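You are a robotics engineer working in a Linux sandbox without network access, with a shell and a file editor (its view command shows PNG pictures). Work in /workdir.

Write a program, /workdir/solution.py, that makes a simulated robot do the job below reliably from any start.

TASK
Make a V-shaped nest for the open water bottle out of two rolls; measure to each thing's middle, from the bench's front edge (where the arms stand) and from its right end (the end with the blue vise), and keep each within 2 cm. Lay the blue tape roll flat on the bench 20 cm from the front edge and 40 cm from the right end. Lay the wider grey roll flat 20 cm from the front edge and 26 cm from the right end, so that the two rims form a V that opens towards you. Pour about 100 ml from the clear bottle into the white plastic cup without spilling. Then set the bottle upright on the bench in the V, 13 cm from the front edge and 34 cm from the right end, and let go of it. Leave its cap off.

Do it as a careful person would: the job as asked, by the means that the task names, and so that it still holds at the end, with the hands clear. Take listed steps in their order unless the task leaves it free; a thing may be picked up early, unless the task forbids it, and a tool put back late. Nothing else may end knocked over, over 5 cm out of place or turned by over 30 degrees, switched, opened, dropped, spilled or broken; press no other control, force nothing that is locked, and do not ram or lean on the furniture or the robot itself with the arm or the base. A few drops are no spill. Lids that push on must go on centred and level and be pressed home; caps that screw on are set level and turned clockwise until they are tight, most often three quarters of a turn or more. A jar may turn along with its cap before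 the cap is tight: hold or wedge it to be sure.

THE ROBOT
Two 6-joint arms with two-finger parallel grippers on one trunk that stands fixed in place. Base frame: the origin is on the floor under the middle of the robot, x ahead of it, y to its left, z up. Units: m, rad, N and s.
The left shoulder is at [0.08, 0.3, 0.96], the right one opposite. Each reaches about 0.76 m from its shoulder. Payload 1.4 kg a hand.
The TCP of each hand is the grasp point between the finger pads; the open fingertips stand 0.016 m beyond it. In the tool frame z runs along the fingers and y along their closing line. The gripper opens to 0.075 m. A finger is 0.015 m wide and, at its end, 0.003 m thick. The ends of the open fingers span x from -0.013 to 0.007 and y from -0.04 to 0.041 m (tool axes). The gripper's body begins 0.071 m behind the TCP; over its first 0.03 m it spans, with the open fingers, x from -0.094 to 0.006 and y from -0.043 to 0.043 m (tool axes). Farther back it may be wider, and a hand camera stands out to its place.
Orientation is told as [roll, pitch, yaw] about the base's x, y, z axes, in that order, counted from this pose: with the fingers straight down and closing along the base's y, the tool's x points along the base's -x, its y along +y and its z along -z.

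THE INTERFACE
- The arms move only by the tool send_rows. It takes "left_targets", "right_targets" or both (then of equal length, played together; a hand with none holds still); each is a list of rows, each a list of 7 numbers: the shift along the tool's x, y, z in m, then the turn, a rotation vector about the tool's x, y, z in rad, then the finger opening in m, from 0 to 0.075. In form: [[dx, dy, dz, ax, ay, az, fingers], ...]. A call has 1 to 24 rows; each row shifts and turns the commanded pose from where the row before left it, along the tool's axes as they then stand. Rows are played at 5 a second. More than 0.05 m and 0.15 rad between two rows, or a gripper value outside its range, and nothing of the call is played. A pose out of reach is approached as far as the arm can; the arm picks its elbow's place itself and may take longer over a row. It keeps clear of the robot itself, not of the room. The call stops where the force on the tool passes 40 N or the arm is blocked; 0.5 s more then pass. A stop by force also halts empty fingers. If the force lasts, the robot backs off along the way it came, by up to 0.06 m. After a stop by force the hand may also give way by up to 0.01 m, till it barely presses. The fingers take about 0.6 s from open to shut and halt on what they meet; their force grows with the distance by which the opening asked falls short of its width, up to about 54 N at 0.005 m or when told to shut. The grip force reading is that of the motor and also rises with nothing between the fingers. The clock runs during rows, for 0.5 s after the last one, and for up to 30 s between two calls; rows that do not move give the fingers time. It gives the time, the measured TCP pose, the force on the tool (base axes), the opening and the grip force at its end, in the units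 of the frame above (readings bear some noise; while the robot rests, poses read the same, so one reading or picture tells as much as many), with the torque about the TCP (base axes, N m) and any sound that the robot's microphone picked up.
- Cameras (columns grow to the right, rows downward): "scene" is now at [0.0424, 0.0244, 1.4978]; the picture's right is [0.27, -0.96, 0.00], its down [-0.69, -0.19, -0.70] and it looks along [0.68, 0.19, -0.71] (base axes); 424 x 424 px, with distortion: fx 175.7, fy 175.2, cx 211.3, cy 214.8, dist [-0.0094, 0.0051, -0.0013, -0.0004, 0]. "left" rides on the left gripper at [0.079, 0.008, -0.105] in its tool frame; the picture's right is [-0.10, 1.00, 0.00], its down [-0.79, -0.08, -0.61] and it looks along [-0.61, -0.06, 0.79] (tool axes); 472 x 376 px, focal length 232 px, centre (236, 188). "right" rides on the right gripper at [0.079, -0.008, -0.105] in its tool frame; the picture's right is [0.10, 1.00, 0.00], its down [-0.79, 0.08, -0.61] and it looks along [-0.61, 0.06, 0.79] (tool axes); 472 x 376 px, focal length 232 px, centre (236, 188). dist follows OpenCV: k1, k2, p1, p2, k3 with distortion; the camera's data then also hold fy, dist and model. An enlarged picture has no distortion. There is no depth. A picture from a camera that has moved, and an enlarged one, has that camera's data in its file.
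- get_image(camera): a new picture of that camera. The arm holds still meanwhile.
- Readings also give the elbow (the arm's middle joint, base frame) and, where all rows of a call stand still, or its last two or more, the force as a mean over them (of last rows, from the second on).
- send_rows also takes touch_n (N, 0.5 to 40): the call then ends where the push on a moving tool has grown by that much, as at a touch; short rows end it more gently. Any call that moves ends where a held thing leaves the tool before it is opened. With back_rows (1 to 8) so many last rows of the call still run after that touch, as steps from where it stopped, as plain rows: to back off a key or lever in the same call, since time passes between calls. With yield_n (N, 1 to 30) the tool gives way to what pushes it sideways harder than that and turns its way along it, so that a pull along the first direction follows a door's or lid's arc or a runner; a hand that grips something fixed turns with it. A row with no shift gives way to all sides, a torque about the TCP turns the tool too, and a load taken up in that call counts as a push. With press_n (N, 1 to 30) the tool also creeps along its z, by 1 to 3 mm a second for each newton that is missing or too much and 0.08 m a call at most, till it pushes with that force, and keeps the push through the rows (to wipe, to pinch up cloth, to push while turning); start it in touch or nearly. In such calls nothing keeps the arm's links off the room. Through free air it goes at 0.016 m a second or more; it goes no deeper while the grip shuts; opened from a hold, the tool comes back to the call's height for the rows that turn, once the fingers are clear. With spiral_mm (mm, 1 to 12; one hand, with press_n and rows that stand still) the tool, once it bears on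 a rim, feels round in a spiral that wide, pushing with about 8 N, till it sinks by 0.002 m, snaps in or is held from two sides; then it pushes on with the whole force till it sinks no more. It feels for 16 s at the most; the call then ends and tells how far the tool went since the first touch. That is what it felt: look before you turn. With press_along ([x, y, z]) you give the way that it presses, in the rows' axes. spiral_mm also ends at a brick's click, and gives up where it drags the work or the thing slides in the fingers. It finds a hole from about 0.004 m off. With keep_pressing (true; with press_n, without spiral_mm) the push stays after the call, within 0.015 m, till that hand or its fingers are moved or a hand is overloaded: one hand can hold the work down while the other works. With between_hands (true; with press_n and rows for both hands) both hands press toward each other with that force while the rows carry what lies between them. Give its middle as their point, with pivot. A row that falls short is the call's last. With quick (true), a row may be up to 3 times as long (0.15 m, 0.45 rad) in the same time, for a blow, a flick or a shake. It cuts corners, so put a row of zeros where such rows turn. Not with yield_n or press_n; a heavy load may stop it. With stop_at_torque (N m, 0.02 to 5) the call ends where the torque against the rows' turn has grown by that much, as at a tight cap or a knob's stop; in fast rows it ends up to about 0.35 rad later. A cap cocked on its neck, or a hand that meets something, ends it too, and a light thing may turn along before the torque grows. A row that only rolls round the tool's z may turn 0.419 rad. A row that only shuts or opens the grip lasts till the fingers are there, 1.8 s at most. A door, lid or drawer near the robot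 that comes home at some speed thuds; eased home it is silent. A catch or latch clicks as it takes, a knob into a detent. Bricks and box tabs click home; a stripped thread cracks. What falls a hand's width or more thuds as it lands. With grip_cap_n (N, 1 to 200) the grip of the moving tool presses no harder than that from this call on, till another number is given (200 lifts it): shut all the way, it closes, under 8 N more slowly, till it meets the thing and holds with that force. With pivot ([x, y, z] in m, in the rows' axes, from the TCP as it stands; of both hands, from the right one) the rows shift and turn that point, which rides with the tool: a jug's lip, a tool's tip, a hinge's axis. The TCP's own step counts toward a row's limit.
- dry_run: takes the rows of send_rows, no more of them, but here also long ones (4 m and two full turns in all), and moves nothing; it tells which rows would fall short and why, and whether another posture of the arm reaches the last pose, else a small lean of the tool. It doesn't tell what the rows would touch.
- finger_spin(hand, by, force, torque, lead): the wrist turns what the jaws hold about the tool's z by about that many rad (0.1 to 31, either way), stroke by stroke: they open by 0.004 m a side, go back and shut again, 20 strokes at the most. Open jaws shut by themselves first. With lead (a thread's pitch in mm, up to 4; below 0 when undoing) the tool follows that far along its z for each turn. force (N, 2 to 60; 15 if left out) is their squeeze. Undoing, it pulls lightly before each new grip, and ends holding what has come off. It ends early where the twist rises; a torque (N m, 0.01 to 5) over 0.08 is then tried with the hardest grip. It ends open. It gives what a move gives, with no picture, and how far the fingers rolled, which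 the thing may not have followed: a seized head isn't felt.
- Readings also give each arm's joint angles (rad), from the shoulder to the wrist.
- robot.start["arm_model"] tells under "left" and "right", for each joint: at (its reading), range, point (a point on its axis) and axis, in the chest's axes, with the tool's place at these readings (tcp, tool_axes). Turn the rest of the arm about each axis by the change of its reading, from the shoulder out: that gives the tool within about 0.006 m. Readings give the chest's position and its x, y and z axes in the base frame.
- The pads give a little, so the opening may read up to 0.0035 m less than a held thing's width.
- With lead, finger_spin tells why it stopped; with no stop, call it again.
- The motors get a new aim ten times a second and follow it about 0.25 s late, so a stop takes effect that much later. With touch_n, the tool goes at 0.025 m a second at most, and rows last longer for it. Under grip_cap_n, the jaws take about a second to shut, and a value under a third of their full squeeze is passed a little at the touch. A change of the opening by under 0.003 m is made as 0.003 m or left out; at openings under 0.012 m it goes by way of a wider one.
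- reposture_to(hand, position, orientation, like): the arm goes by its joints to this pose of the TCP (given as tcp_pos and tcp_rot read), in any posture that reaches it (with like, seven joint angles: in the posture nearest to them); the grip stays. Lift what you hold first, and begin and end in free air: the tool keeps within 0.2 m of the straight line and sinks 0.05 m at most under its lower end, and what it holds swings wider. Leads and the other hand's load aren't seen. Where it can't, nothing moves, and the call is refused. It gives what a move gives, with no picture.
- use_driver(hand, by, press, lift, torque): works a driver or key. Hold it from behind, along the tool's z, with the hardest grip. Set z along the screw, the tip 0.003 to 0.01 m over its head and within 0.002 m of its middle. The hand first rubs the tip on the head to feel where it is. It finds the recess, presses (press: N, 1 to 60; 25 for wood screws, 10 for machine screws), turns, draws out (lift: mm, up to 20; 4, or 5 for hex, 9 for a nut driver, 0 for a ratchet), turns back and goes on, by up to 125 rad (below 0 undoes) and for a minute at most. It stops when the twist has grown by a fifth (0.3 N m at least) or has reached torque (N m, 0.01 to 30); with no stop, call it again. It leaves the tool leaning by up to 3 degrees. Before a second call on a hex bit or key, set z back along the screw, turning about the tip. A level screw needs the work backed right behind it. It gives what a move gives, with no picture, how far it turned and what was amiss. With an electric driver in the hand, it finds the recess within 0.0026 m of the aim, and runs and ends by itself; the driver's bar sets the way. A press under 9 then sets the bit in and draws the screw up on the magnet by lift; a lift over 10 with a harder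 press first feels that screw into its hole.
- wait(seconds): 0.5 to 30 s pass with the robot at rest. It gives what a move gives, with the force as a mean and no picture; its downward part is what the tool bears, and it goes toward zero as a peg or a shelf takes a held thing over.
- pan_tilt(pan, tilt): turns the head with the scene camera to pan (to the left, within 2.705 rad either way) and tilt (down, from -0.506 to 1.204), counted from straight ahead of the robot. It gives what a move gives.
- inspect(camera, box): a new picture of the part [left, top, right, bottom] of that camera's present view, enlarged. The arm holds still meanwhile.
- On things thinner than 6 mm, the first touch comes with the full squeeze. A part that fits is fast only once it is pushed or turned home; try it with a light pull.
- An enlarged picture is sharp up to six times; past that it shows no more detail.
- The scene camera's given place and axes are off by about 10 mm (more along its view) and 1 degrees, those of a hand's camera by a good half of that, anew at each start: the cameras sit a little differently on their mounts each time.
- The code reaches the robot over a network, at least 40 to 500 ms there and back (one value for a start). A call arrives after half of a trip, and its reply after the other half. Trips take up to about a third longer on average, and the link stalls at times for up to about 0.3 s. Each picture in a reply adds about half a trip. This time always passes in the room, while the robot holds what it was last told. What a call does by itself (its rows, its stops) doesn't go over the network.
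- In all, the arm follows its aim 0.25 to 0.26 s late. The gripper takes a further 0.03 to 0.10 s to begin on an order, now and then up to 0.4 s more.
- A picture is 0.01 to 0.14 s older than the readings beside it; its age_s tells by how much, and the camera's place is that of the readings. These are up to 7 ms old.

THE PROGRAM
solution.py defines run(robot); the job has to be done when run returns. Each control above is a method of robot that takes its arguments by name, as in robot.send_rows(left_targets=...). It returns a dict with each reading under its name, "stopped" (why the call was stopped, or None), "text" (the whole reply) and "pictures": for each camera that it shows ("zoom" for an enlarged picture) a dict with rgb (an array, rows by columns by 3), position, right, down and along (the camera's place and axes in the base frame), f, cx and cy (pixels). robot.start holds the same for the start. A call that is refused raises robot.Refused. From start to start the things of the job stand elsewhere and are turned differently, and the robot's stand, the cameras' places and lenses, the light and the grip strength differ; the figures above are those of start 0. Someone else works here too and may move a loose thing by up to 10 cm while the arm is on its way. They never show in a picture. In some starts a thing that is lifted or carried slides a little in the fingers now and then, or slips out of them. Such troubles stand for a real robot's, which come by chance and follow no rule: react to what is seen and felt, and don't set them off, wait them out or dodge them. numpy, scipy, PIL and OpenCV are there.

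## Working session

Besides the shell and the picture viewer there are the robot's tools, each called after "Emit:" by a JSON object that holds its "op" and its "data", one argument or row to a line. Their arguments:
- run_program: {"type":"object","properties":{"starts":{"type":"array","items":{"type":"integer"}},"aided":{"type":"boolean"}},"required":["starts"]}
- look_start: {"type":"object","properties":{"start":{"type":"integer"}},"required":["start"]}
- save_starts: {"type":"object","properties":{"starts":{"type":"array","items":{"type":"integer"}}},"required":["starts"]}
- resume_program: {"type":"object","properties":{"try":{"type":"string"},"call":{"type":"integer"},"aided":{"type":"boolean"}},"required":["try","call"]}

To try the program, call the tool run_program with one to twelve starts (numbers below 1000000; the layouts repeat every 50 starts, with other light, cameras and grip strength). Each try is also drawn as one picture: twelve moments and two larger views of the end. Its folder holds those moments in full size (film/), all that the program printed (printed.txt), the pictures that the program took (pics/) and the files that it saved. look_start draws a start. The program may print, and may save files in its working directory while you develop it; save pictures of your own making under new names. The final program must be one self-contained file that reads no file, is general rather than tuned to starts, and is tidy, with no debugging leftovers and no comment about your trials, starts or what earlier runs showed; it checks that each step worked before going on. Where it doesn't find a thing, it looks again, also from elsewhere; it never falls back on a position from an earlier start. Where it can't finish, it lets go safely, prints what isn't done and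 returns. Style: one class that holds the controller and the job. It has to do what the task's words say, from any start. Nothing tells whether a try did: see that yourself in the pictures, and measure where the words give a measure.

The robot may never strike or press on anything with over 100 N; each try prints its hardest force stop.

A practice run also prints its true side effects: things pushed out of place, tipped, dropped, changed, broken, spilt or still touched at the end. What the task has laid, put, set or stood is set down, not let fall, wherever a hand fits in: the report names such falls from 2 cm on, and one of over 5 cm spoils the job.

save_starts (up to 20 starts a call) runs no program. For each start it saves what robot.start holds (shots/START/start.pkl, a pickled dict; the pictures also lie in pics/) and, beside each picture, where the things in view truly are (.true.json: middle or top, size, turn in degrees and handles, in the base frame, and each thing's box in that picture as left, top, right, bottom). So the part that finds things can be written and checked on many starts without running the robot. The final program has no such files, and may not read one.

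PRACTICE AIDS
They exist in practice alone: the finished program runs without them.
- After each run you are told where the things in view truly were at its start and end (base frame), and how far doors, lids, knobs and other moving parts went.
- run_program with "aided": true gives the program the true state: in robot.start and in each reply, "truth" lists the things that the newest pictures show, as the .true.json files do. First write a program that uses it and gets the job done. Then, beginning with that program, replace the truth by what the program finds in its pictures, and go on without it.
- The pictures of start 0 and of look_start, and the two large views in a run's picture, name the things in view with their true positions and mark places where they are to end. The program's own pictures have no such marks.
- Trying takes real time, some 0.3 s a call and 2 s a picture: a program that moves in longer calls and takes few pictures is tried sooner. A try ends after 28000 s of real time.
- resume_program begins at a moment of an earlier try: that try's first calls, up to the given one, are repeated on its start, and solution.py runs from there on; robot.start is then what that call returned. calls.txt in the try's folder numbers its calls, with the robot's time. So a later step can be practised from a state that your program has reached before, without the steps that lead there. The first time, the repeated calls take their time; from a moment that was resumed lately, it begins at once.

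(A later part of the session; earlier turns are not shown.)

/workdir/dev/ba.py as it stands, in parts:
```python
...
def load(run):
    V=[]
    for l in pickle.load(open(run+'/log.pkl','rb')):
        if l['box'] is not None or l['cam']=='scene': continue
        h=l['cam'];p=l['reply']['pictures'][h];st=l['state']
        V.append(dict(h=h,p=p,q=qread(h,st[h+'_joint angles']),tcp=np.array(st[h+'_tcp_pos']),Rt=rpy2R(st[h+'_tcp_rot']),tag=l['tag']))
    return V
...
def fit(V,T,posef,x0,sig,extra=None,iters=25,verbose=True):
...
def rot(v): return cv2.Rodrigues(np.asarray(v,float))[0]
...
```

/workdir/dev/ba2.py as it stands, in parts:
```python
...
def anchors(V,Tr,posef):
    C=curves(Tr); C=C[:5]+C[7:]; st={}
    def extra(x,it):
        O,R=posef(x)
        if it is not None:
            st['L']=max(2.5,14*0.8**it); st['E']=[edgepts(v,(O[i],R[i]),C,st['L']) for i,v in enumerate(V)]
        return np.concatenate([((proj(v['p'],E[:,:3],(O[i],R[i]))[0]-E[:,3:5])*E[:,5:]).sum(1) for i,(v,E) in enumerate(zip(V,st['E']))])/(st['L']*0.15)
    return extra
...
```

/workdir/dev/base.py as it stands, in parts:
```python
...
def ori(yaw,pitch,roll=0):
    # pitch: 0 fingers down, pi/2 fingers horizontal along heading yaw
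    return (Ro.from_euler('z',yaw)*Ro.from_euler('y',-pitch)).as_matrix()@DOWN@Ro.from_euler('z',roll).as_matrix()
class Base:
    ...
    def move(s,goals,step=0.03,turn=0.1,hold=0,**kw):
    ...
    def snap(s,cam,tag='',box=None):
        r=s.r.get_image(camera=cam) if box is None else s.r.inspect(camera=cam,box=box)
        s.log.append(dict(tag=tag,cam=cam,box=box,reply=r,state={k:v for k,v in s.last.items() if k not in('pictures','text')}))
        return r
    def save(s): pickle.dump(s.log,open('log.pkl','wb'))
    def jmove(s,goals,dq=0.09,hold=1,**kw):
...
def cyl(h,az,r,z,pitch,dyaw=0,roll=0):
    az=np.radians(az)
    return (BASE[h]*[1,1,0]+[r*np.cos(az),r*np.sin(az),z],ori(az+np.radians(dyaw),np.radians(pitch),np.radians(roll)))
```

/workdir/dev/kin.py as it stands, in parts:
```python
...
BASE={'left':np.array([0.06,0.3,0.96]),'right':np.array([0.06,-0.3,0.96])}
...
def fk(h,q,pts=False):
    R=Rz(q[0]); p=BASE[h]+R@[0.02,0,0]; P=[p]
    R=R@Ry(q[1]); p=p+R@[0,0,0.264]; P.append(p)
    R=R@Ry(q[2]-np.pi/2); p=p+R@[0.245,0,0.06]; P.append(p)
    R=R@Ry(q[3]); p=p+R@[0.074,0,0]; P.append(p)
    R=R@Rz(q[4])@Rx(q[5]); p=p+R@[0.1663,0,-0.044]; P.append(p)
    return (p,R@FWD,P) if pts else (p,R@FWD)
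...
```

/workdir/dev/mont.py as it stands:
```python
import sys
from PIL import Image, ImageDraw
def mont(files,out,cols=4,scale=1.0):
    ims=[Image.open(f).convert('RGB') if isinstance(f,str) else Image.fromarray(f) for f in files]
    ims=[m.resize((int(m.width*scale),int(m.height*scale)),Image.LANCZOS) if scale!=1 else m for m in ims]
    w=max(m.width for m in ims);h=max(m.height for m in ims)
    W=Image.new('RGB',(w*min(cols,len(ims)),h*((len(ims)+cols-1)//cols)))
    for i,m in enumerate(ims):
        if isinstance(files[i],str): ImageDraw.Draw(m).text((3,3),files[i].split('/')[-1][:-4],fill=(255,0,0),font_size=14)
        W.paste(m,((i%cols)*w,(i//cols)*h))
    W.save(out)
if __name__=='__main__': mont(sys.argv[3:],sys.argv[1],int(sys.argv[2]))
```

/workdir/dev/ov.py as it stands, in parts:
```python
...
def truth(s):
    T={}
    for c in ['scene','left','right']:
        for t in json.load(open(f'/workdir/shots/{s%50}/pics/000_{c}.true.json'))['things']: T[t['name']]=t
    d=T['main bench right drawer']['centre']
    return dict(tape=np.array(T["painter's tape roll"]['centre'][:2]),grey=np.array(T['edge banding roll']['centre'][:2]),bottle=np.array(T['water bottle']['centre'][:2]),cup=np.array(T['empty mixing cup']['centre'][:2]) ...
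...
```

View /workdir/pics/a.png

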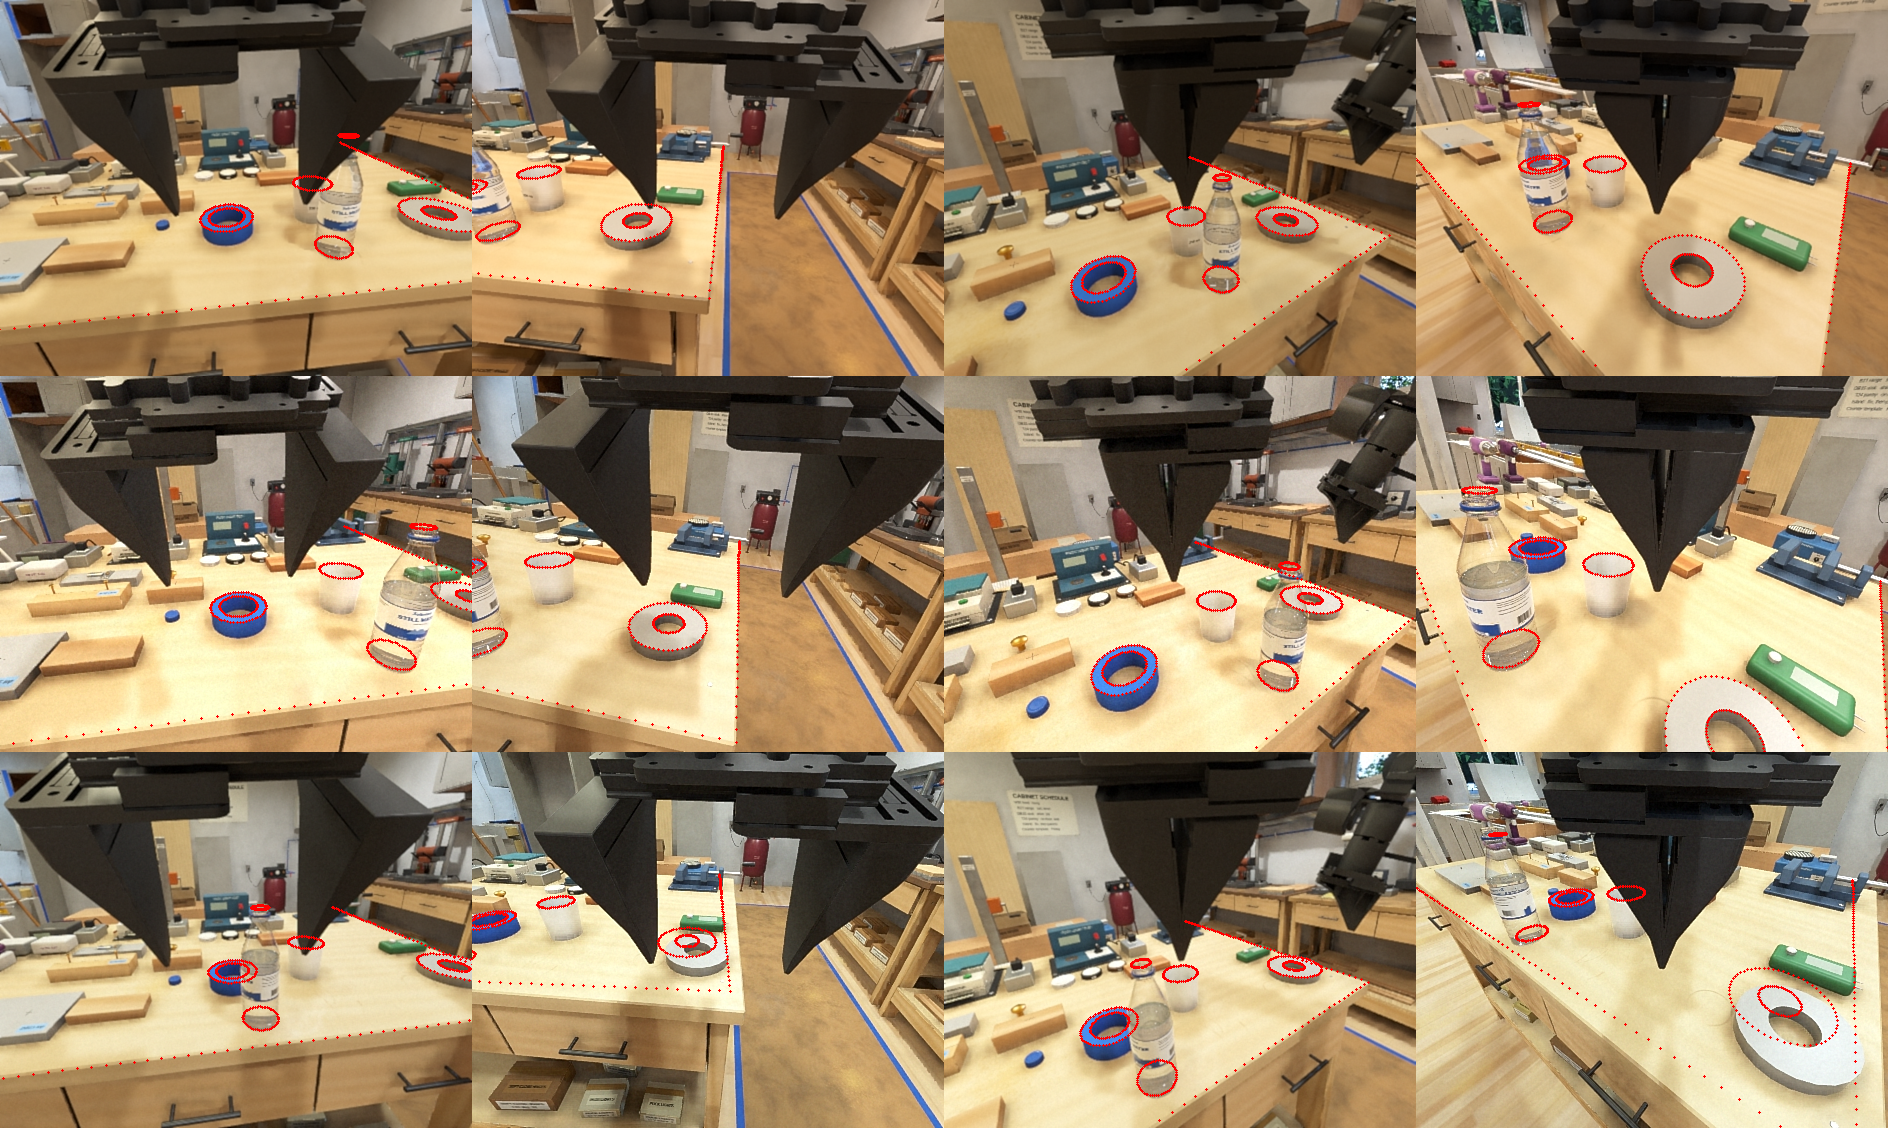

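```bash
cd /workdir; cat > dev/ba3.py <<'E'
from ba2 import *
for s in [0,3,4]:
    V,T=pickle.load(open(f'dev/tr{s}.pkl','rb')); Tr=truth(s)
    def model(x):
        O=[];Rr=[]
        for v in V:
            a=x[:18] if v['h']=='left' else x[18:]
            p0,R0=fk(v['h'],v['q']); _,R1=fk(v['h'],v['q']+a[:6]); p1,_=fk(v['h'],v['q']+a[12:18]); o,R=cam(v['p'])
            O.append(p1+R1@(R0.T@(o-p0)+a[6:9])); Rr.append(R1@rot(a[9:12])@R0.T@R)
        return np.array(O),np.array(Rr)
    for sp in [1e-5,0.02]:
        sg=np.tile([.04]*6+[.007]*3+[.01]*3+[sp]*6,2)
        x,C=fit(V,T,model,np.zeros(36),sg); print(s,sp); print(x.reshape(2,-1))
    sg=np.tile([.04]*6+[.007]*3+[.01]*3+[0.003]*6,2)
    x,C=fit(V,T,model,np.zeros(36),sg)
    x=fit(V,T,lambda y:model(x+y),np.zeros(36),sg,extra=anchors(V,Tr,lambda y:model(x+y)),iters=16)[0]+x; print(x.reshape(2,-1))
    O,R=model(x)
    def free(x):
        x=x.reshape(-1,6); return O+x[:,:3],np.array([rot(a[3:])@r for r,a in zip(R,x)])
    y,_=fit(V,T,free,np.zeros(6*len(V)),np.tile([.005]*3+[.01]*3,len(V)),extra=anchors(V,Tr,free),iters=16)
    y=y.reshape(-1,6); print('free vs model mean',y.mean(0)*1e3,'std',y.std(0)*1e3)
    O2,R2=free(y)
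    if s==4:
      for i,v in enumerate(V):
        if v['h']!='right': continue
        o,Rr=cam(v['p']); D=R2[i]@Rr.T; tcp=O2[i]+D@(v['tcp']-o)
        print(v['q'].round(2),'dTCP',((tcp-v['tcp'])*1e3).round(1),'tool',(v['Rt'].T@(tcp-v['tcp'])*1e3).round(1),'rot tool',np.degrees(v['Rt'].T@cv2.Rodrigues(D)[0].ravel()).round(2))
    pickle.dump((V,O2,R2,x),open(f'dev/true{s}.pkl','wb'))
E
time python3 dev/ba3.py
```

```text
obs 4584 median 0.464 <1px 0.78
0 1e-05
[[-0.0022  0.0088  0.0088  0.0088  0.0159 -0.0195  0.0031  0.0038 -0.0051 -0.006  -0.007   0.0034 -0.      0.      0.      0.      0.      0.    ]
 [ 0.0117  0.0156  0.0156  0.0156 -0.0058  0.0034  0.0079  0.0036 -0.0059 -0.0002 -0.0083  0.0052  0.      0.      0.     -0.     -0.      0.    ]]
obs 4584 median 0.421 <1px 0.799
0 0.02
[[ 0.0008  0.0106  0.0106  0.0106  0.0158 -0.0195 -0.0014  0.002  -0.0089 -0.0054 -0.0058  0.0014 -0.0099  0.0196  0.0165  0.0346  0.0382  0.0052]
 [ 0.0206  0.0181  0.0181  0.0181 -0.0039  0.0073  0.0062  0.0043 -0.0202 -0.0004 -0.0083  0.0022  0.0369  0.025   0.0393 -0.0162 -0.0546  0.0088]]
obs 4584 median 0.432 <1px 0.799
obs 4584 median 0.473 <1px 0.774
[[-0.0022  0.0078  0.0078  0.0078  0.0118 -0.0269  0.0004  0.0042 -0.0022 -0.0067 -0.0049  0.0165 -0.0136  0.0112 -0.0186  0.0137  0.0283  0.0003]
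 [ 0.0027  0.015   0.015   0.015  -0.007  -0.0076  0.0061  0.0034 -0.0148 -0.0003 -0.0054  0.015   0.0065  0.0198  0.0095 -0.0213 -0.0034 -0.0002]]
obs 4584 median 0.269 <1px 0.898
free vs model mean [ -1.3986   0.2644  -6.1247  -0.2525 -12.2149   0.3891] std [0.985  1.0378 1.4925 1.6318 1.3919 2.7236]
obs 3608 median 0.475 <1px 0.769
3 1e-05
[[ 0.0157  0.001   0.001   0.001  -0.0281  0.0194  0.0126 -0.0039 -0.0058 -0.0102 -0.0085 -0.003  -0.      0.      0.      0.     -0.     -0.    ]
 [ 0.0296 -0.0081 -0.0081 -0.0081 -0.0453 -0.0575 -0.0095 -0.0005  0.008   0.0001  0.0085 -0.0058 -0.      0.     -0.     -0.     -0.     -0.    ]]
obs 3608 median 0.432 <1px 0.792
3 0.02
[[ 0.0193  0.0024  0.0024  0.0024 -0.0256  0.0175  0.0083 -0.0029 -0.0095 -0.0094 -0.0056 -0.0035  0.006   0.01    0.0114  0.0062 -0.0194  0.0001]
 [ 0.0328 -0.0049 -0.0049 -0.0049 -0.0431 -0.0586 -0.004   0.0014 -0.015   0.0003  0.0069 -0.0051  0.0365  0.0269  0.0592 -0.1083 -0.051   0.0017]]
obs 3608 median 0.445 <1px 0.781
obs 3608 median 0.489 <1px 0.748
[[ 0.0115 -0.0001 -0.0001 -0.0001 -0.0287  0.0315  0.012  -0.0054 -0.0061 -0.0131 -0.0085 -0.0091  0.     -0.0001 -0.0126  0.0009 -0.0126  0.0001]
 [ 0.0282 -0.0096 -0.0096 -0.0096 -0.0516 -0.0394 -0.0077  0.0015 -0.0072  0.0012  0.0073 -0.0148  0.0135  0.0148  0.023  -0.0429 -0.0019 -0.0008]]
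obs 3608 median 0.295 <1px 0.881
free vs model mean [-2.1084 -1.2656 -0.6326  0.9589 -5.109   1.8844] std [0.8471 2.1601 1.4537 3.4831 1.6444 2.4748]
obs 3680 median 0.459 <1px 0.761
4 1e-05
[[ 0.0072 -0.0158 -0.0158 -0.0158 -0.0361  0.0271 -0.0086  0.0004 -0.0006 -0.0034  0.0011 -0.0002 -0.      0.     -0.     -0.     -0.     -0.    ]
 [ 0.0159  0.0466  0.0466  0.0466 -0.0059  0.0299  0.0157  0.008   0.0032 -0.0051 -0.0195 -0.0015  0.      0.      0.      0.     -0.      0.    ]]
obs 3680 median 0.44 <1px 0.771
4 0.02
[[-0.0158 -0.0138 -0.0138 -0.0138 -0.0349  0.0258 -0.0062  0.0009  0.001  -0.0036  0.      0.0008 -0.0204  0.0115 -0.0034 -0.0095 -0.0396  0.0049]
 [-0.0021  0.0462  0.0462  0.0462 -0.0083  0.0327  0.0048  0.0081 -0.0055 -0.0067 -0.0158 -0.0001 -0.0017  0.0166  0.0215  0.0782 -0.0325  0.005 ]]
obs 3680 median 0.453 <1px 0.767
obs 3680 median 0.51 <1px 0.7
[[-0.0077 -0.0151 -0.0151 -0.0151 -0.03    0.0175 -0.0056  0.0011 -0.0031 -0.0027  0.0007  0.0002  0.0009  0.0082  0.0009 -0.0183 -0.0118  0.0003]
 [-0.016   0.0511  0.0511  0.0511  0.0022  0.0233  0.0081  0.0089 -0.0048  0.0008 -0.0112 -0.015  -0.0045  0.0457 -0.0183 -0.0074 -0.013  -0.0022]]
obs 3680 median 0.28 <1px 0.879
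free vs model mean [ -3.0331  -4.0165  -6.9286   5.4796 -14.5282   8.0827] std [3.2338 3.0895 8.1537 3.3222 9.5583 3.1552]
[ 0.   -0.32  1.64  1.31 -0.    0.  ] dTCP [  2.7   8.  -14.4] tool [ 4.7  8.1 13.8] rot tool [0.07 6.52 0.95]
[ 0.43 -0.08  1.18  1.4  -0.    0.01] dTCP [  1.4  -0.3 -17.5] tool [ 9.7 -0.9 14.6] rot tool [0.31 6.76 0.91]
[ 0.27  0.23  0.88  1.3  -0.   -0.  ] dTCP [  2.2   4.9 -20.7] tool [11.4  4.2 17.6] rot tool [-0.03  6.78  0.59]
[ 0.1   0.25  1.06  1.35 -0.    0.  ] dTCP [  1.3   7.3 -14.5] tool [ 5.   7.1 13.8] rot tool [0.01 6.62 0.72]
[ 0.33  0.44  0.92  1.36  0.11 -0.25] dTCP [ -2.7   0.2 -14. ] tool [ 7.8  1.7 11.8] rot tool [-1.26  6.8   1.84]
[ 0.53 -0.07  0.91  1.41 -0.    0.  ] dTCP [  2.9   1.3 -23.1] tool [16.1 -0.3 16.9] rot tool [0.1  6.84 0.68]
[ 0.29  0.03  1.03  1.3  -0.07 -0.61] dTCP [ -0.2   6.  -24.6] tool [ 9.3 15.2 18. ] rot tool [-4.22  5.4   0.21]
[0.07 0.03 1.04 1.29 0.07 0.62] dTCP [  8.7   4.1 -18.8] tool [ 6.8 -2.3 19.9] rot tool [3.9  5.15 1.26]
[ 0.26  0.21  0.92  1.29 -0.    0.01] dTCP [  3.2   2.7 -19.9] tool [10.3  1.7 17.4] rot tool [0.19 6.78 0.91]
[ 0.44 -0.06  1.17  1.39 -0.01  0.01] dTCP [  2.   -0.9 -18.2] tool [ 9.8 -1.7 15.4] rot tool [0.28 6.8  0.91]
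real	0m57.540s
user	1m38.803s
sys	0m0.763s
```

```bash
cd /workdir
cat > dev/p3.py <<'E'
def T(b,name):
    for t in b.tr:
        if name in t['name']: return np.array(t['centre'])
def zoomat(b,X,half,tag):
    p=b.r.start['pictures']['scene']; c=(np.array(X)-p['position'])@np.array([p['right'],p['down'],p['along']]).T
    u,v=p['f']*c[0]/c[2]+p['cx'],p['f']*c[1]/c[2]+p['cy']; k=p['f']*half/c[2]
    r=b.snap('scene',tag,[int(max(0,u-k)),int(max(0,v-k)),int(min(424,u+k)),int(min(424,v+k))])
    print(tag,[{k:v for k,v in t.items() if k not in('box','foot_top_z')} for t in r['truth'] if any(n in t['name'] for n in tag.split()[:1])])
def az(h,p): return np.arctan2(p[1]-BASE[h][1],p[0]-BASE[h][0])
def ring(b,h,name,goal,rad,z,pitch,side,opening,cap):
    c=T(b,name); pitch=np.radians(pitch)
    def pose(c):
        a=az(h,c); n=np.array([-np.sin(a),np.cos(a),0]); p=np.array([c[0],c[1],z])+side*rad*n
        return p,ori(a,pitch)
    p,R=pose(c); up=np.array([0,0,1.])
    b.jmove({h:(p-0.06*R[:,2]+0.05*up,R,opening)}); b.snap(h,name+' pre')
    b.move({h:(p-0.01*R[:,2]+0.04*up,R)},step=0.02)
    b.move({h:(p,R)},step=0.01,hold=1); zoomat(b,p,0.12,name+' at')
    b.move({h:(p,R,0.0)},hold=6,grip_cap_n=cap); zoomat(b,p,0.12,name+' shut')
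    b.move({h:(p+0.02*up,R)},step=0.007,hold=1); zoomat(b,p,0.12,name+' lift'); b.snap(h,name+' held')
    for g in goal:
        p,R=pose(g); b.move({h:(p+0.02*up,R)},step=0.015,hold=1)
    zoomat(b,p,0.12,name+' over')
    b.move({h:(p,R)},step=0.004,hold=1)
    b.move({h:(p,R,opening)},hold=4)
    b.move({h:(p-0.02*R[:,2]+0.05*up,R)},step=0.015); zoomat(b,p,0.12,name+' left')
    b.move({h:(p-0.08*R[:,2]+0.06*up,R)},step=0.03)
def run(robot):
    b=Base(robot); b.tr=robot.start['truth']
    L,R_='left','right'; up=np.array([0,0,1.])
    d=T(b,'right drawer'); cor=np.array([d[0]-0.179,d[1]-0.273,0])
    b.move({h:(b.cmd[h][0]+[-0.06,0,0.06],ori(0,0)) for h in(L,R_)})
    b.jmove({L:cyl(L,0,0.24,1.1,30),R_:cyl(R_,0,0.24,1.1,30)})
    c=T(b,'bottle'); p=np.array([c[0],c[1],0.945]); a=az(L,p); R=ori(a,np.radians(70)); f=np.array([np.cos(a),np.sin(a),0])
    b.jmove({L:(p-0.1*f+0.02*up,R)}); b.snap(L,'bottle pre')
    b.move({L:(p-0.06*f,R)},step=0.02,hold=1); b.snap(L,'bottle pre')
    b.move({L:(p,R)},step=0.01,hold=1); b.snap(L,'bottle at'); zoomat(b,p,0.15,'bottle at')
    b.move({L:(p,R,0.0)},hold=6,grip_cap_n=30); zoomat(b,p,0.15,'bottle shut')
    b.move({L:(p+0.025*up,R)},step=0.007,hold=1); zoomat(b,p,0.15,'bottle lift'); b.snap(L,'bottle held')
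    p=cor+[0.055,0.31,0.945]; a=az(L,p); R=ori(a,np.radians(70)); f=np.array([np.cos(a),np.sin(a),0])
    b.move({L:(p+0.025*up,R)},step=0.015,hold=1)
    b.move({L:(p,R)},step=0.004,hold=1); zoomat(b,p,0.15,'bottle down')
    b.move({L:(p,R,0.075)},hold=4)
    b.move({L:(p-0.08*f,R)},step=0.015); zoomat(b,p,0.15,'bottle left')
    b.move({L:(p-0.13*f+0.08*up,R)})
    ring(b,L,'cup',[cor+[0.28,0.52,0]],0.04,0.935,55,1,0.04,20)
    ring(b,L,'tape',[cor+[0.15,0.56,0],cor+[0.15,0.46,0],cor+[0.2,0.4,0]],0.047,0.883,45,1,0.045,40)
    b.jmove({L:cyl(L,0,0.3,1.05,30)})
    ring(b,R_,'edge',[cor+[0.2,0.26,0]],0.049,0.88,35,-1,0.07,200)
    b.jmove({R_:cyl(R_,0,0.3,1.05,30)})
    b.save()
E
cat dev/kin.py dev/base.py dev/p3.py > solution.py
```

```text
(no output)
```

Emit:
{"op": "run_program", "data": {
  "starts": [25],
  "aided": true
}}

```text
start 25: the program ran to its end; ended at 114 s after 77 calls; force stops 0; side effects: tint cup was pushed out of place; picture: runs/007_start25/film.png
truly, at the start (base frame, m): painter's tape roll middle [0.637, 0.31, 0.878], turned 1.0 degrees; main bench top top [0.55, 0.35, 0.86], turned -90.0 degrees; edge banding roll middle [0.599, -0.206, 0.871], turned 171.0 degrees; water bottle middle [0.476, 0.047, 0.966], turned -21.0 degrees; empty mixing cup middle [0.659, 0.083, 0.903], turned 24.0 degrees; oak flooring sample middle [0.55, 0.52, 0.871], turned -90.0 degrees; main bench middle drawer middle [0.601, 0.35, 0.719], slid to 0.0 (shut 0.0, open 0.36); lid middle [0.65, 0.41, 0.866], turned -90.0 degrees; moisture meter middle [0.72, -0.257, 0.874], turned -90.0 degrees; moisture meter button middle [0.72, -0.215, 0.893], slid to -0.0 (shut 0.0, open 0.004); main bench right drawer middle [0.601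, -0.077, 0.719], slid to 0.0 (shut 0.0, open 0.36); oak filler block middle [0.74, 0.41, 0.88], turned -90.0 degrees; right cleat screw middle [0.74, 0.57, 0.913], slid to 0.0 (shut 0.0, open 0.02)
truly, at the end (base frame, m): painter's tape roll middle [0.625, 0.059, 0.878], turned -25.0 degrees; main bench top top [0.55, 0.35, 0.86], turned -90.0 degrees; edge banding roll middle [0.618, -0.106, 0.871], turned -170.0 degrees; water bottle middle [0.483, -0.028, 0.966], turned -28.0 degrees; empty mixing cup middle [0.707, 0.172, 0.903], turned 33.0 degrees; oak flooring sample middle [0.55, 0.52, 0.871], turned -90.0 degrees; lid middle [0.65, 0.41, 0.866], turned -90.0 degrees; moisture meter button middle [0.72, -0.215, 0.893], slid to -0.0 (shut 0.0, open 0.004); moisture meter middle [0.72, -0.257, 0.874], turned -90.0 degrees; oak filler block middle [0.74, 0.41, 0.88], turned -90.0 degrees
truly, parts that move: main bench middle drawer slides from 0 (shut) to 360 (open) mm: 0 at the start, 0 to 0 on the way, 0 at the end; moisture meter button slides from 0 (shut) to 4 (open) mm: -0 at the start, -0 to -0 on the way, -0 at the end; main bench right drawer slides from 0 (shut) to 360 (open) mm: 0 at the start, 0 to 0 on the way, 0 at the end; right cleat screw slides from 0 (shut) to 20 (open) mm: 0 at the start, 0 to 0 on the way, 0 at the end; light tester voltage dial turns from 0 (shut) to 60 (open) degrees: 0 at the start, 0 to 0 on the way, 0 at the end
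.2] F [5.9, -1.7, -1.9] w 0.0453 0.1 []
tape left [{'name': "painter's tape roll", 'centre': [0.625, 0.059, 0.878], 'size': [0.112, 0.112, 0.036], 'yaw': -25.0, 'tilt': 0}]
81.9 left goal [0.5894 0.1159 0.9996] err [ 0.003  -0.001  -0.0044] [ 0.  -0.1 -0.1] F [7.3, -1.6, 2.0] w 0.0453 0.1 []
86.0 left goal [0.36 0.3  1.05] err [ 0.0033 -0.0001 -0.0003] [ 0.2 -0.4 -0.3] F [4.0, -0.8, 2.7] w 0.0453 0.1
89.8 right goal [ 0.5735 -0.2602  0.9791] err [-0.0044 -0.0029  0.0008] [-0.   0.6 -0.9] F [-6.2, -0.8, -2.7] w 0.07 0.1
91.4 right goal [ 0.6018 -0.2553  0.9282] err [-0.0035 -0.0032  0.002 ] [ 0.   0.4 -0.6] F [-8.7, -0.9, -1.1] w 0.07 0.1 []
93.3 right goal [ 0.6074 -0.2543  0.88  ] err [ 0.0005 -0.0024  0.0077] [-0.  -0.5 -0.4] F [-1.5, 0.1, 1.7] w 0.07 0.1 []
edge at [{'name': 'edge banding roll', 'centre': [0.599, -0.206, 0.871], 'size': [0.14, 0.14, 0.022], 'yaw': 171.0, 'tilt': 0}]
95.9 right goal [ 0.6074 -0.2543  0.88  ] err [0.0007 0.0002 0.0062] [ 0.7 -0.5 -0.1] F [1.7, 1.1, 3.2] w 0.0396 55.8 []
edge shut [{'name': 'edge banding roll', 'centre': [0.598, -0.209, 0.871], 'size': [0.14, 0.14, 0.022], 'yaw': 175.0, 'tilt': 0}]
97.7 right goal [ 0.6074 -0.2543  0.9   ] err [-0.0026 -0.0007 -0.0089] [ 0.5  0.8 -0.2] F [-2.9, -0.3, -4.1] w 0.0392 53.3 []
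edge lift [{'name': 'edge banding roll', 'centre': [0.593, -0.209, 0.873], 'size': [0.14, 0.14, 0.022], 'yaw': 175.0, 'tilt': 2}]
STOP stopped in row 10 (right hand): the held thing left the tool; the commanded pose is now the measured one
101.4 right goal [ 0.6392 -0.1359  0.9   ] err [ 0.0014 -0.0034  0.0007] [-0.  -0.6 -0.4] F [-0.2, -0.1, 0.1] w 0.0 38.0 []
edge over [{'name': 'edge banding roll', 'centre': [0.611, -0.095, 0.871], 'size': [0.14, 0.14, 0.022], 'yaw': -170.0, 'tilt': 0}]
103.8 right goal [ 0.6392 -0.1359  0.88  ] err [ 0.0031 -0.0013  0.0124] [ 0.3 -1.3 -0.1] F [2.3, 0.5, 3.6] w 0.0 37.2 []
105.9 right goal [ 0.6392 -0.1359  0.88  ] err [0.0043 0.0064 0.0137] [ 1.5 -1.8  0.7] F [-0.5, 0.6, 1.8] w 0.0702 0.2 []
107.5 right goal [ 0.6284 -0.1399  0.9464] err [-0.0044  0.0037 -0.0118] [0.3 2.1 0.5] F [9.8, 3.4, 1.6] w 0.0704 0.1 []
edge left [{'name': 'edge banding roll', 'centre': [0.618, -0.106, 0.871], 'size': [0.14, 0.14, 0.022], 'yaw': -170.0, 'tilt': 0}]
109.1 right goal [ 0.5962 -0.152   1.0055] err [-0.0002  0.0049 -0.0147] [0.3 1.8 0.3] F [-1.7, 0.6, -2.8] w 0.0704 0.1 []
114.0 right goal [ 0.36 -0.3   1.05] err [0.001  0.0022 0.0007] [0.2 0.2 0.7] F [2.5, 0.8, 2.4] w 0.0704 0.1
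```

```bash
cd /workdir; grep -v "^[0-9.]* right" runs/007_start25/printed.txt | sed "s/'size': \[[^]]*\], //; s/'name': //" | cut -c1-170 | sed -n 3,56p; python3 - <<'E'
import sys; sys.path.insert(0,'dev')
from mont import *; import pickle,numpy as np
L=pickle.load(open('runs/007_start25/log.pkl','rb'))
ims=[]
for l in L:
    if l['tag'] in ['bottle shut','bottle down','bottle left','cup left','tape left','tape shut','cup shut','edge left','edge over','bottle lift','cup over','tape over']: continue
    im=list(l['reply']['pictures'].values())[0]['rgb']
    ims.append(np.ascontiguousarray(im[::-1,::-1]) if l['cam']!='scene' else im)
print(len(ims)); mont(ims,'pics/a.png',5,0.85)
E
```

```text
10.3 left goal [0.3906 0.099  0.965 ] err [0.0006 0.0015 0.0038] [-0.2  0.1  0.4] F [-0.7, 1.0, 1.8] w 0.075 0.0
12.1 left goal [0.4247 0.0782 0.945 ] err [-0.0024  0.0024 -0.0017] [0.2 0.7 0.3] F [-3.4, 2.7, 1.1] w 0.075 0.1 []
14.6 left goal [0.476 0.047 0.945] err [-0.0011  0.001   0.002 ] [-0.4 -0.2  0.2] F [-3.3, 3.3, 0.3] w 0.075 0.0 []
bottle at [{'water bottle', 'centre': [0.476, 0.047, 0.966], 'yaw': -21.0, 'tilt': 0}]
17.9 left goal [0.476 0.047 0.945] err [-0.0016 -0.0006  0.0028] [-0.8 -0.2 -0.3] F [-2.1, 1.6, 1.4] w 0.062 28.1 []
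bottle shut [{'water bottle', 'centre': [0.476, 0.048, 0.967], 'yaw': -21.0, 'tilt': 1}]
19.8 left goal [0.476 0.047 0.97 ] err [-0.0049  0.0015 -0.0202] [ 1.   2.7 -0.1] F [0.9, -0.2, -5.8] w 0.0618 27.9 []
bottle lift [{'water bottle', 'centre': [0.474, 0.05, 0.967], 'yaw': -21.0, 'tilt': 3}]
22.5 left goal [ 0.477 -0.04   0.97 ] err [-0.0048  0.0117 -0.0191] [2.6 2.7 1.3] F [-4.1, 4.7, -2.7] w 0.0618 28.3 []
24.8 left goal [ 0.477 -0.04   0.945] err [0.0011 0.0048 0.0042] [0.4 0.3 0.9] F [-1.4, 1.2, 3.6] w 0.0618 27.8 []
bottle down [{'water bottle', 'centre': [0.482, -0.032, 0.967], 'yaw': -27.0, 'tilt': 2}]
27.0 left goal [ 0.477 -0.04   0.945] err [0.0018 0.0032 0.0043] [0.1 0.1 0.6] F [0.2, 1.3, 0.7] w 0.0748 0.1 []
28.9 left goal [0.415  0.0106 0.945 ] err [ 0.0021  0.0014 -0.004 ] [0.5 0.6 0.5] F [4.0, -2.3, -0.3] w 0.0748 0.0 []
bottle left [{'water bottle', 'centre': [0.483, -0.028, 0.966], 'yaw': -28.0, 'tilt': 0}]
30.7 left goal [0.3762 0.0421 1.025 ] err [ 0.0011  0.0018 -0.0075] [0.5 0.5 0.3] F [1.0, 0.6, -5.2] w 0.0748 0.1 []
36.0 left goal [0.6264 0.1373 1.0194] err [-0.0006 -0.0005  0.0037] [-0.3 -0.6  0.2] F [-12.0, 2.9, -4.2] w 0.0398 0.1
37.6 left goal [0.6649 0.1234 0.9807] err [-0.0028  0.0009  0.0014] [-0.1  0.1  0.1] F [-13.0, 4.3, -3.8] w 0.0398 0.1 []
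39.5 left goal [0.6726 0.1206 0.935 ] err [0.0007 0.0015 0.0086] [-0.3 -0.5  0.1] F [-0.3, 0.1, 1.4] w 0.0398 0.0 []
cup at [{'empty mixing cup', 'centre': [0.659, 0.083, 0.903], 'yaw': 24.0, 'tilt': 0}]
43.9 left goal [0.6726 0.1206 0.935 ] err [0.0012 0.0003 0.0093] [-0.5 -0.8 -0. ] F [-1.3, 0.2, 2.0] w 0.0057 23.5 []
cup shut [{'empty mixing cup', 'centre': [0.662, 0.088, 0.903], 'yaw': 24.0, 'tilt': 1}]
45.7 left goal [0.6726 0.1206 0.955 ] err [-0.0012  0.0005 -0.001 ] [-0.2  0.2 -0. ] F [-6.4, 1.7, -1.9] w 0.0055 23.4 []
cup lift [{'empty mixing cup', 'centre': [0.659, 0.09, 0.911], 'yaw': 24.0, 'tilt': 2}]
48.5 left goal [0.7099 0.2092 0.955 ] err [-0.0019 -0.0016  0.0021] [ 0.  -0.4 -0.3] F [-7.4, 0.5, -2.8] w 0.0055 23.0 []
cup over [{'empty mixing cup', 'centre': [0.7, 0.172, 0.915], 'yaw': 32.0, 'tilt': 2}]
50.9 left goal [0.7099 0.2092 0.935 ] err [ 0.0026 -0.0023  0.0113] [-0.2 -1.7 -0.2] F [4.3, -1.1, 2.7] w 0.0055 22.7 []
52.8 left goal [0.7099 0.2092 0.935 ] err [ 0.0005 -0.0018  0.0089] [-0.2 -1.  -0.1] F [-4.2, 0.5, 0.2] w 0.0396 0.1 []
54.4 left goal [0.6939 0.2125 0.9965] err [ 0.0009 -0.0026 -0.0131] [ 0.2  1.  -0.2] F [-0.2, -0.5, -2.9] w 0.0396 0.0 []
cup left [{'empty mixing cup', 'centre': [0.707, 0.172, 0.903], 'yaw': 33.0, 'tilt': 0}]
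56.1 left goal [0.6457 0.2222 1.0409] err [ 0.0039 -0.0021 -0.0049] [0.1 0.2 0. ] F [12.2, -1.8, 3.5] w 0.0396 0.0 []
58.2 left goal [0.5938 0.3563 0.9754] err [ 0.0007 -0.0004 -0.0069] [-0.   0.9  0.1] F [6.3, 0.8, 0.9] w 0.0447 0.1
59.8 left goal [0.6291 0.3569 0.9301] err [-0.0049  0.0005  0.0004] [ 0.1  0.4 -0.1] F [-8.3, -1.0, -1.4] w 0.0447 0.0 []
61.6 left goal [0.6362 0.357  0.883 ] err [0.0005 0.001  0.0077] [ 0.2 -0.7 -0.1] F [-2.1, 0.5, 1.9] w 0.0447 0.0 []
tape at [{"painter's tape roll", 'centre': [0.637, 0.31, 0.878], 'yaw': 1.0, 'tilt': 0}]
64.8 left goal [0.6362 0.357  0.883 ] err [0.0011 0.0001 0.0075] [ 0.1 -0.9 -0.2] F [0.5, 1.5, 2.2] w 0.0216 33.2 []
tape shut [{"painter's tape roll", 'centre': [0.637, 0.315, 0.878], 'yaw': 0.0, 'tilt': 0}]
66.6 left goal [0.6362 0.357  0.903 ] err [-0.0031 -0.0001 -0.0102] [-0.1  0.7 -0.2] F [-3.4, 0.4, -2.2] w 0.0216 33.2 []
tape lift [{"painter's tape roll", 'centre': [0.632, 0.315, 0.88], 'yaw': 0.0, 'tilt': 2}]
69.6 left goal [0.5801 0.2563 0.903 ] err [-0.0006  0.0041 -0.0099] [0.4 0.9 0.5] F [5.7, 1.0, -0.4] w 0.0216 32.7 []
71.9 left goal [0.5884 0.1541 0.903 ] err [-0.0047  0.0051 -0.0062] [0.7 1.3 0.3] F [-5.6, 1.9, -1.8] w 0.0216 32.7 []
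74.0 left goal [0.6411 0.0929 0.903 ] err [-0.0047  0.0047 -0.0068] [ 0.8  1.2 -0. ] F [-8.0, 4.3, -2.1] w 0.0216 32.7 []
tape over [{"painter's tape roll", 'centre': [0.619, 0.062, 0.882], 'yaw': -25.0, 'tilt': 3}]
76.6 left goal [0.6411 0.0929 0.883 ] err [0.0025 0.001  0.0093] [-0.1 -0.8 -0.1] F [-8.2, 2.8, 1.4] w 0.0213 32.6 []
78.5 left goal [0.6411 0.0929 0.883 ] err [0.0018 0.0013 0.0065] [-0.2 -0.7 -0.2] F [1.1, -0.7, 1.2] w 0.0453 0.1 []
80.3 left goal [0.6282 0.0987 0.9471] err [-0.0008  0.0007 -0.0138] [ 0.4  0.8 -0.2] F [5.9, -1.7, -1.9] w 0.0453 0.1 []
tape left [{"painter's tape roll", 'centre': [0.625, 0.059, 0.878], 'yaw': -25.0, 'tilt': 0}]
81.9 left goal [0.5894 0.1159 0.9996] err [ 0.003  -0.001  -0.0044] [ 0.  -0.1 -0.1] F [7.3, -1.6, 2.0] w 0.0453 0.1 []
86.0 left goal [0.36 0.3  1.05] err [ 0.0033 -0.0001 -0.0003] [ 0.2 -0.4 -0.3] F [4.0, -0.8, 2.7] w 0.0453 0.1
edge at [{'edge banding roll', 'centre': [0.599, -0.206, 0.871], 'yaw': 171.0, 'tilt': 0}]
edge shut [{'edge banding roll', 'centre': [0.598, -0.209, 0.871], 'yaw': 175.0, 'tilt': 0}]
edge lift [{'edge banding roll', 'centre': [0.593, -0.209, 0.873], 'yaw': 175.0, 'tilt': 2}]
STOP stopped in row 10 (right hand): the held thing left the tool; the commanded pose is now the measured one
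edge over [{'edge banding roll', 'centre': [0.611, -0.095, 0.871], 'yaw': -170.0, 'tilt': 0}]
edge left [{'edge banding roll', 'centre': [0.618, -0.106, 0.871], 'yaw': -170.0, 'tilt': 0}]
18
```

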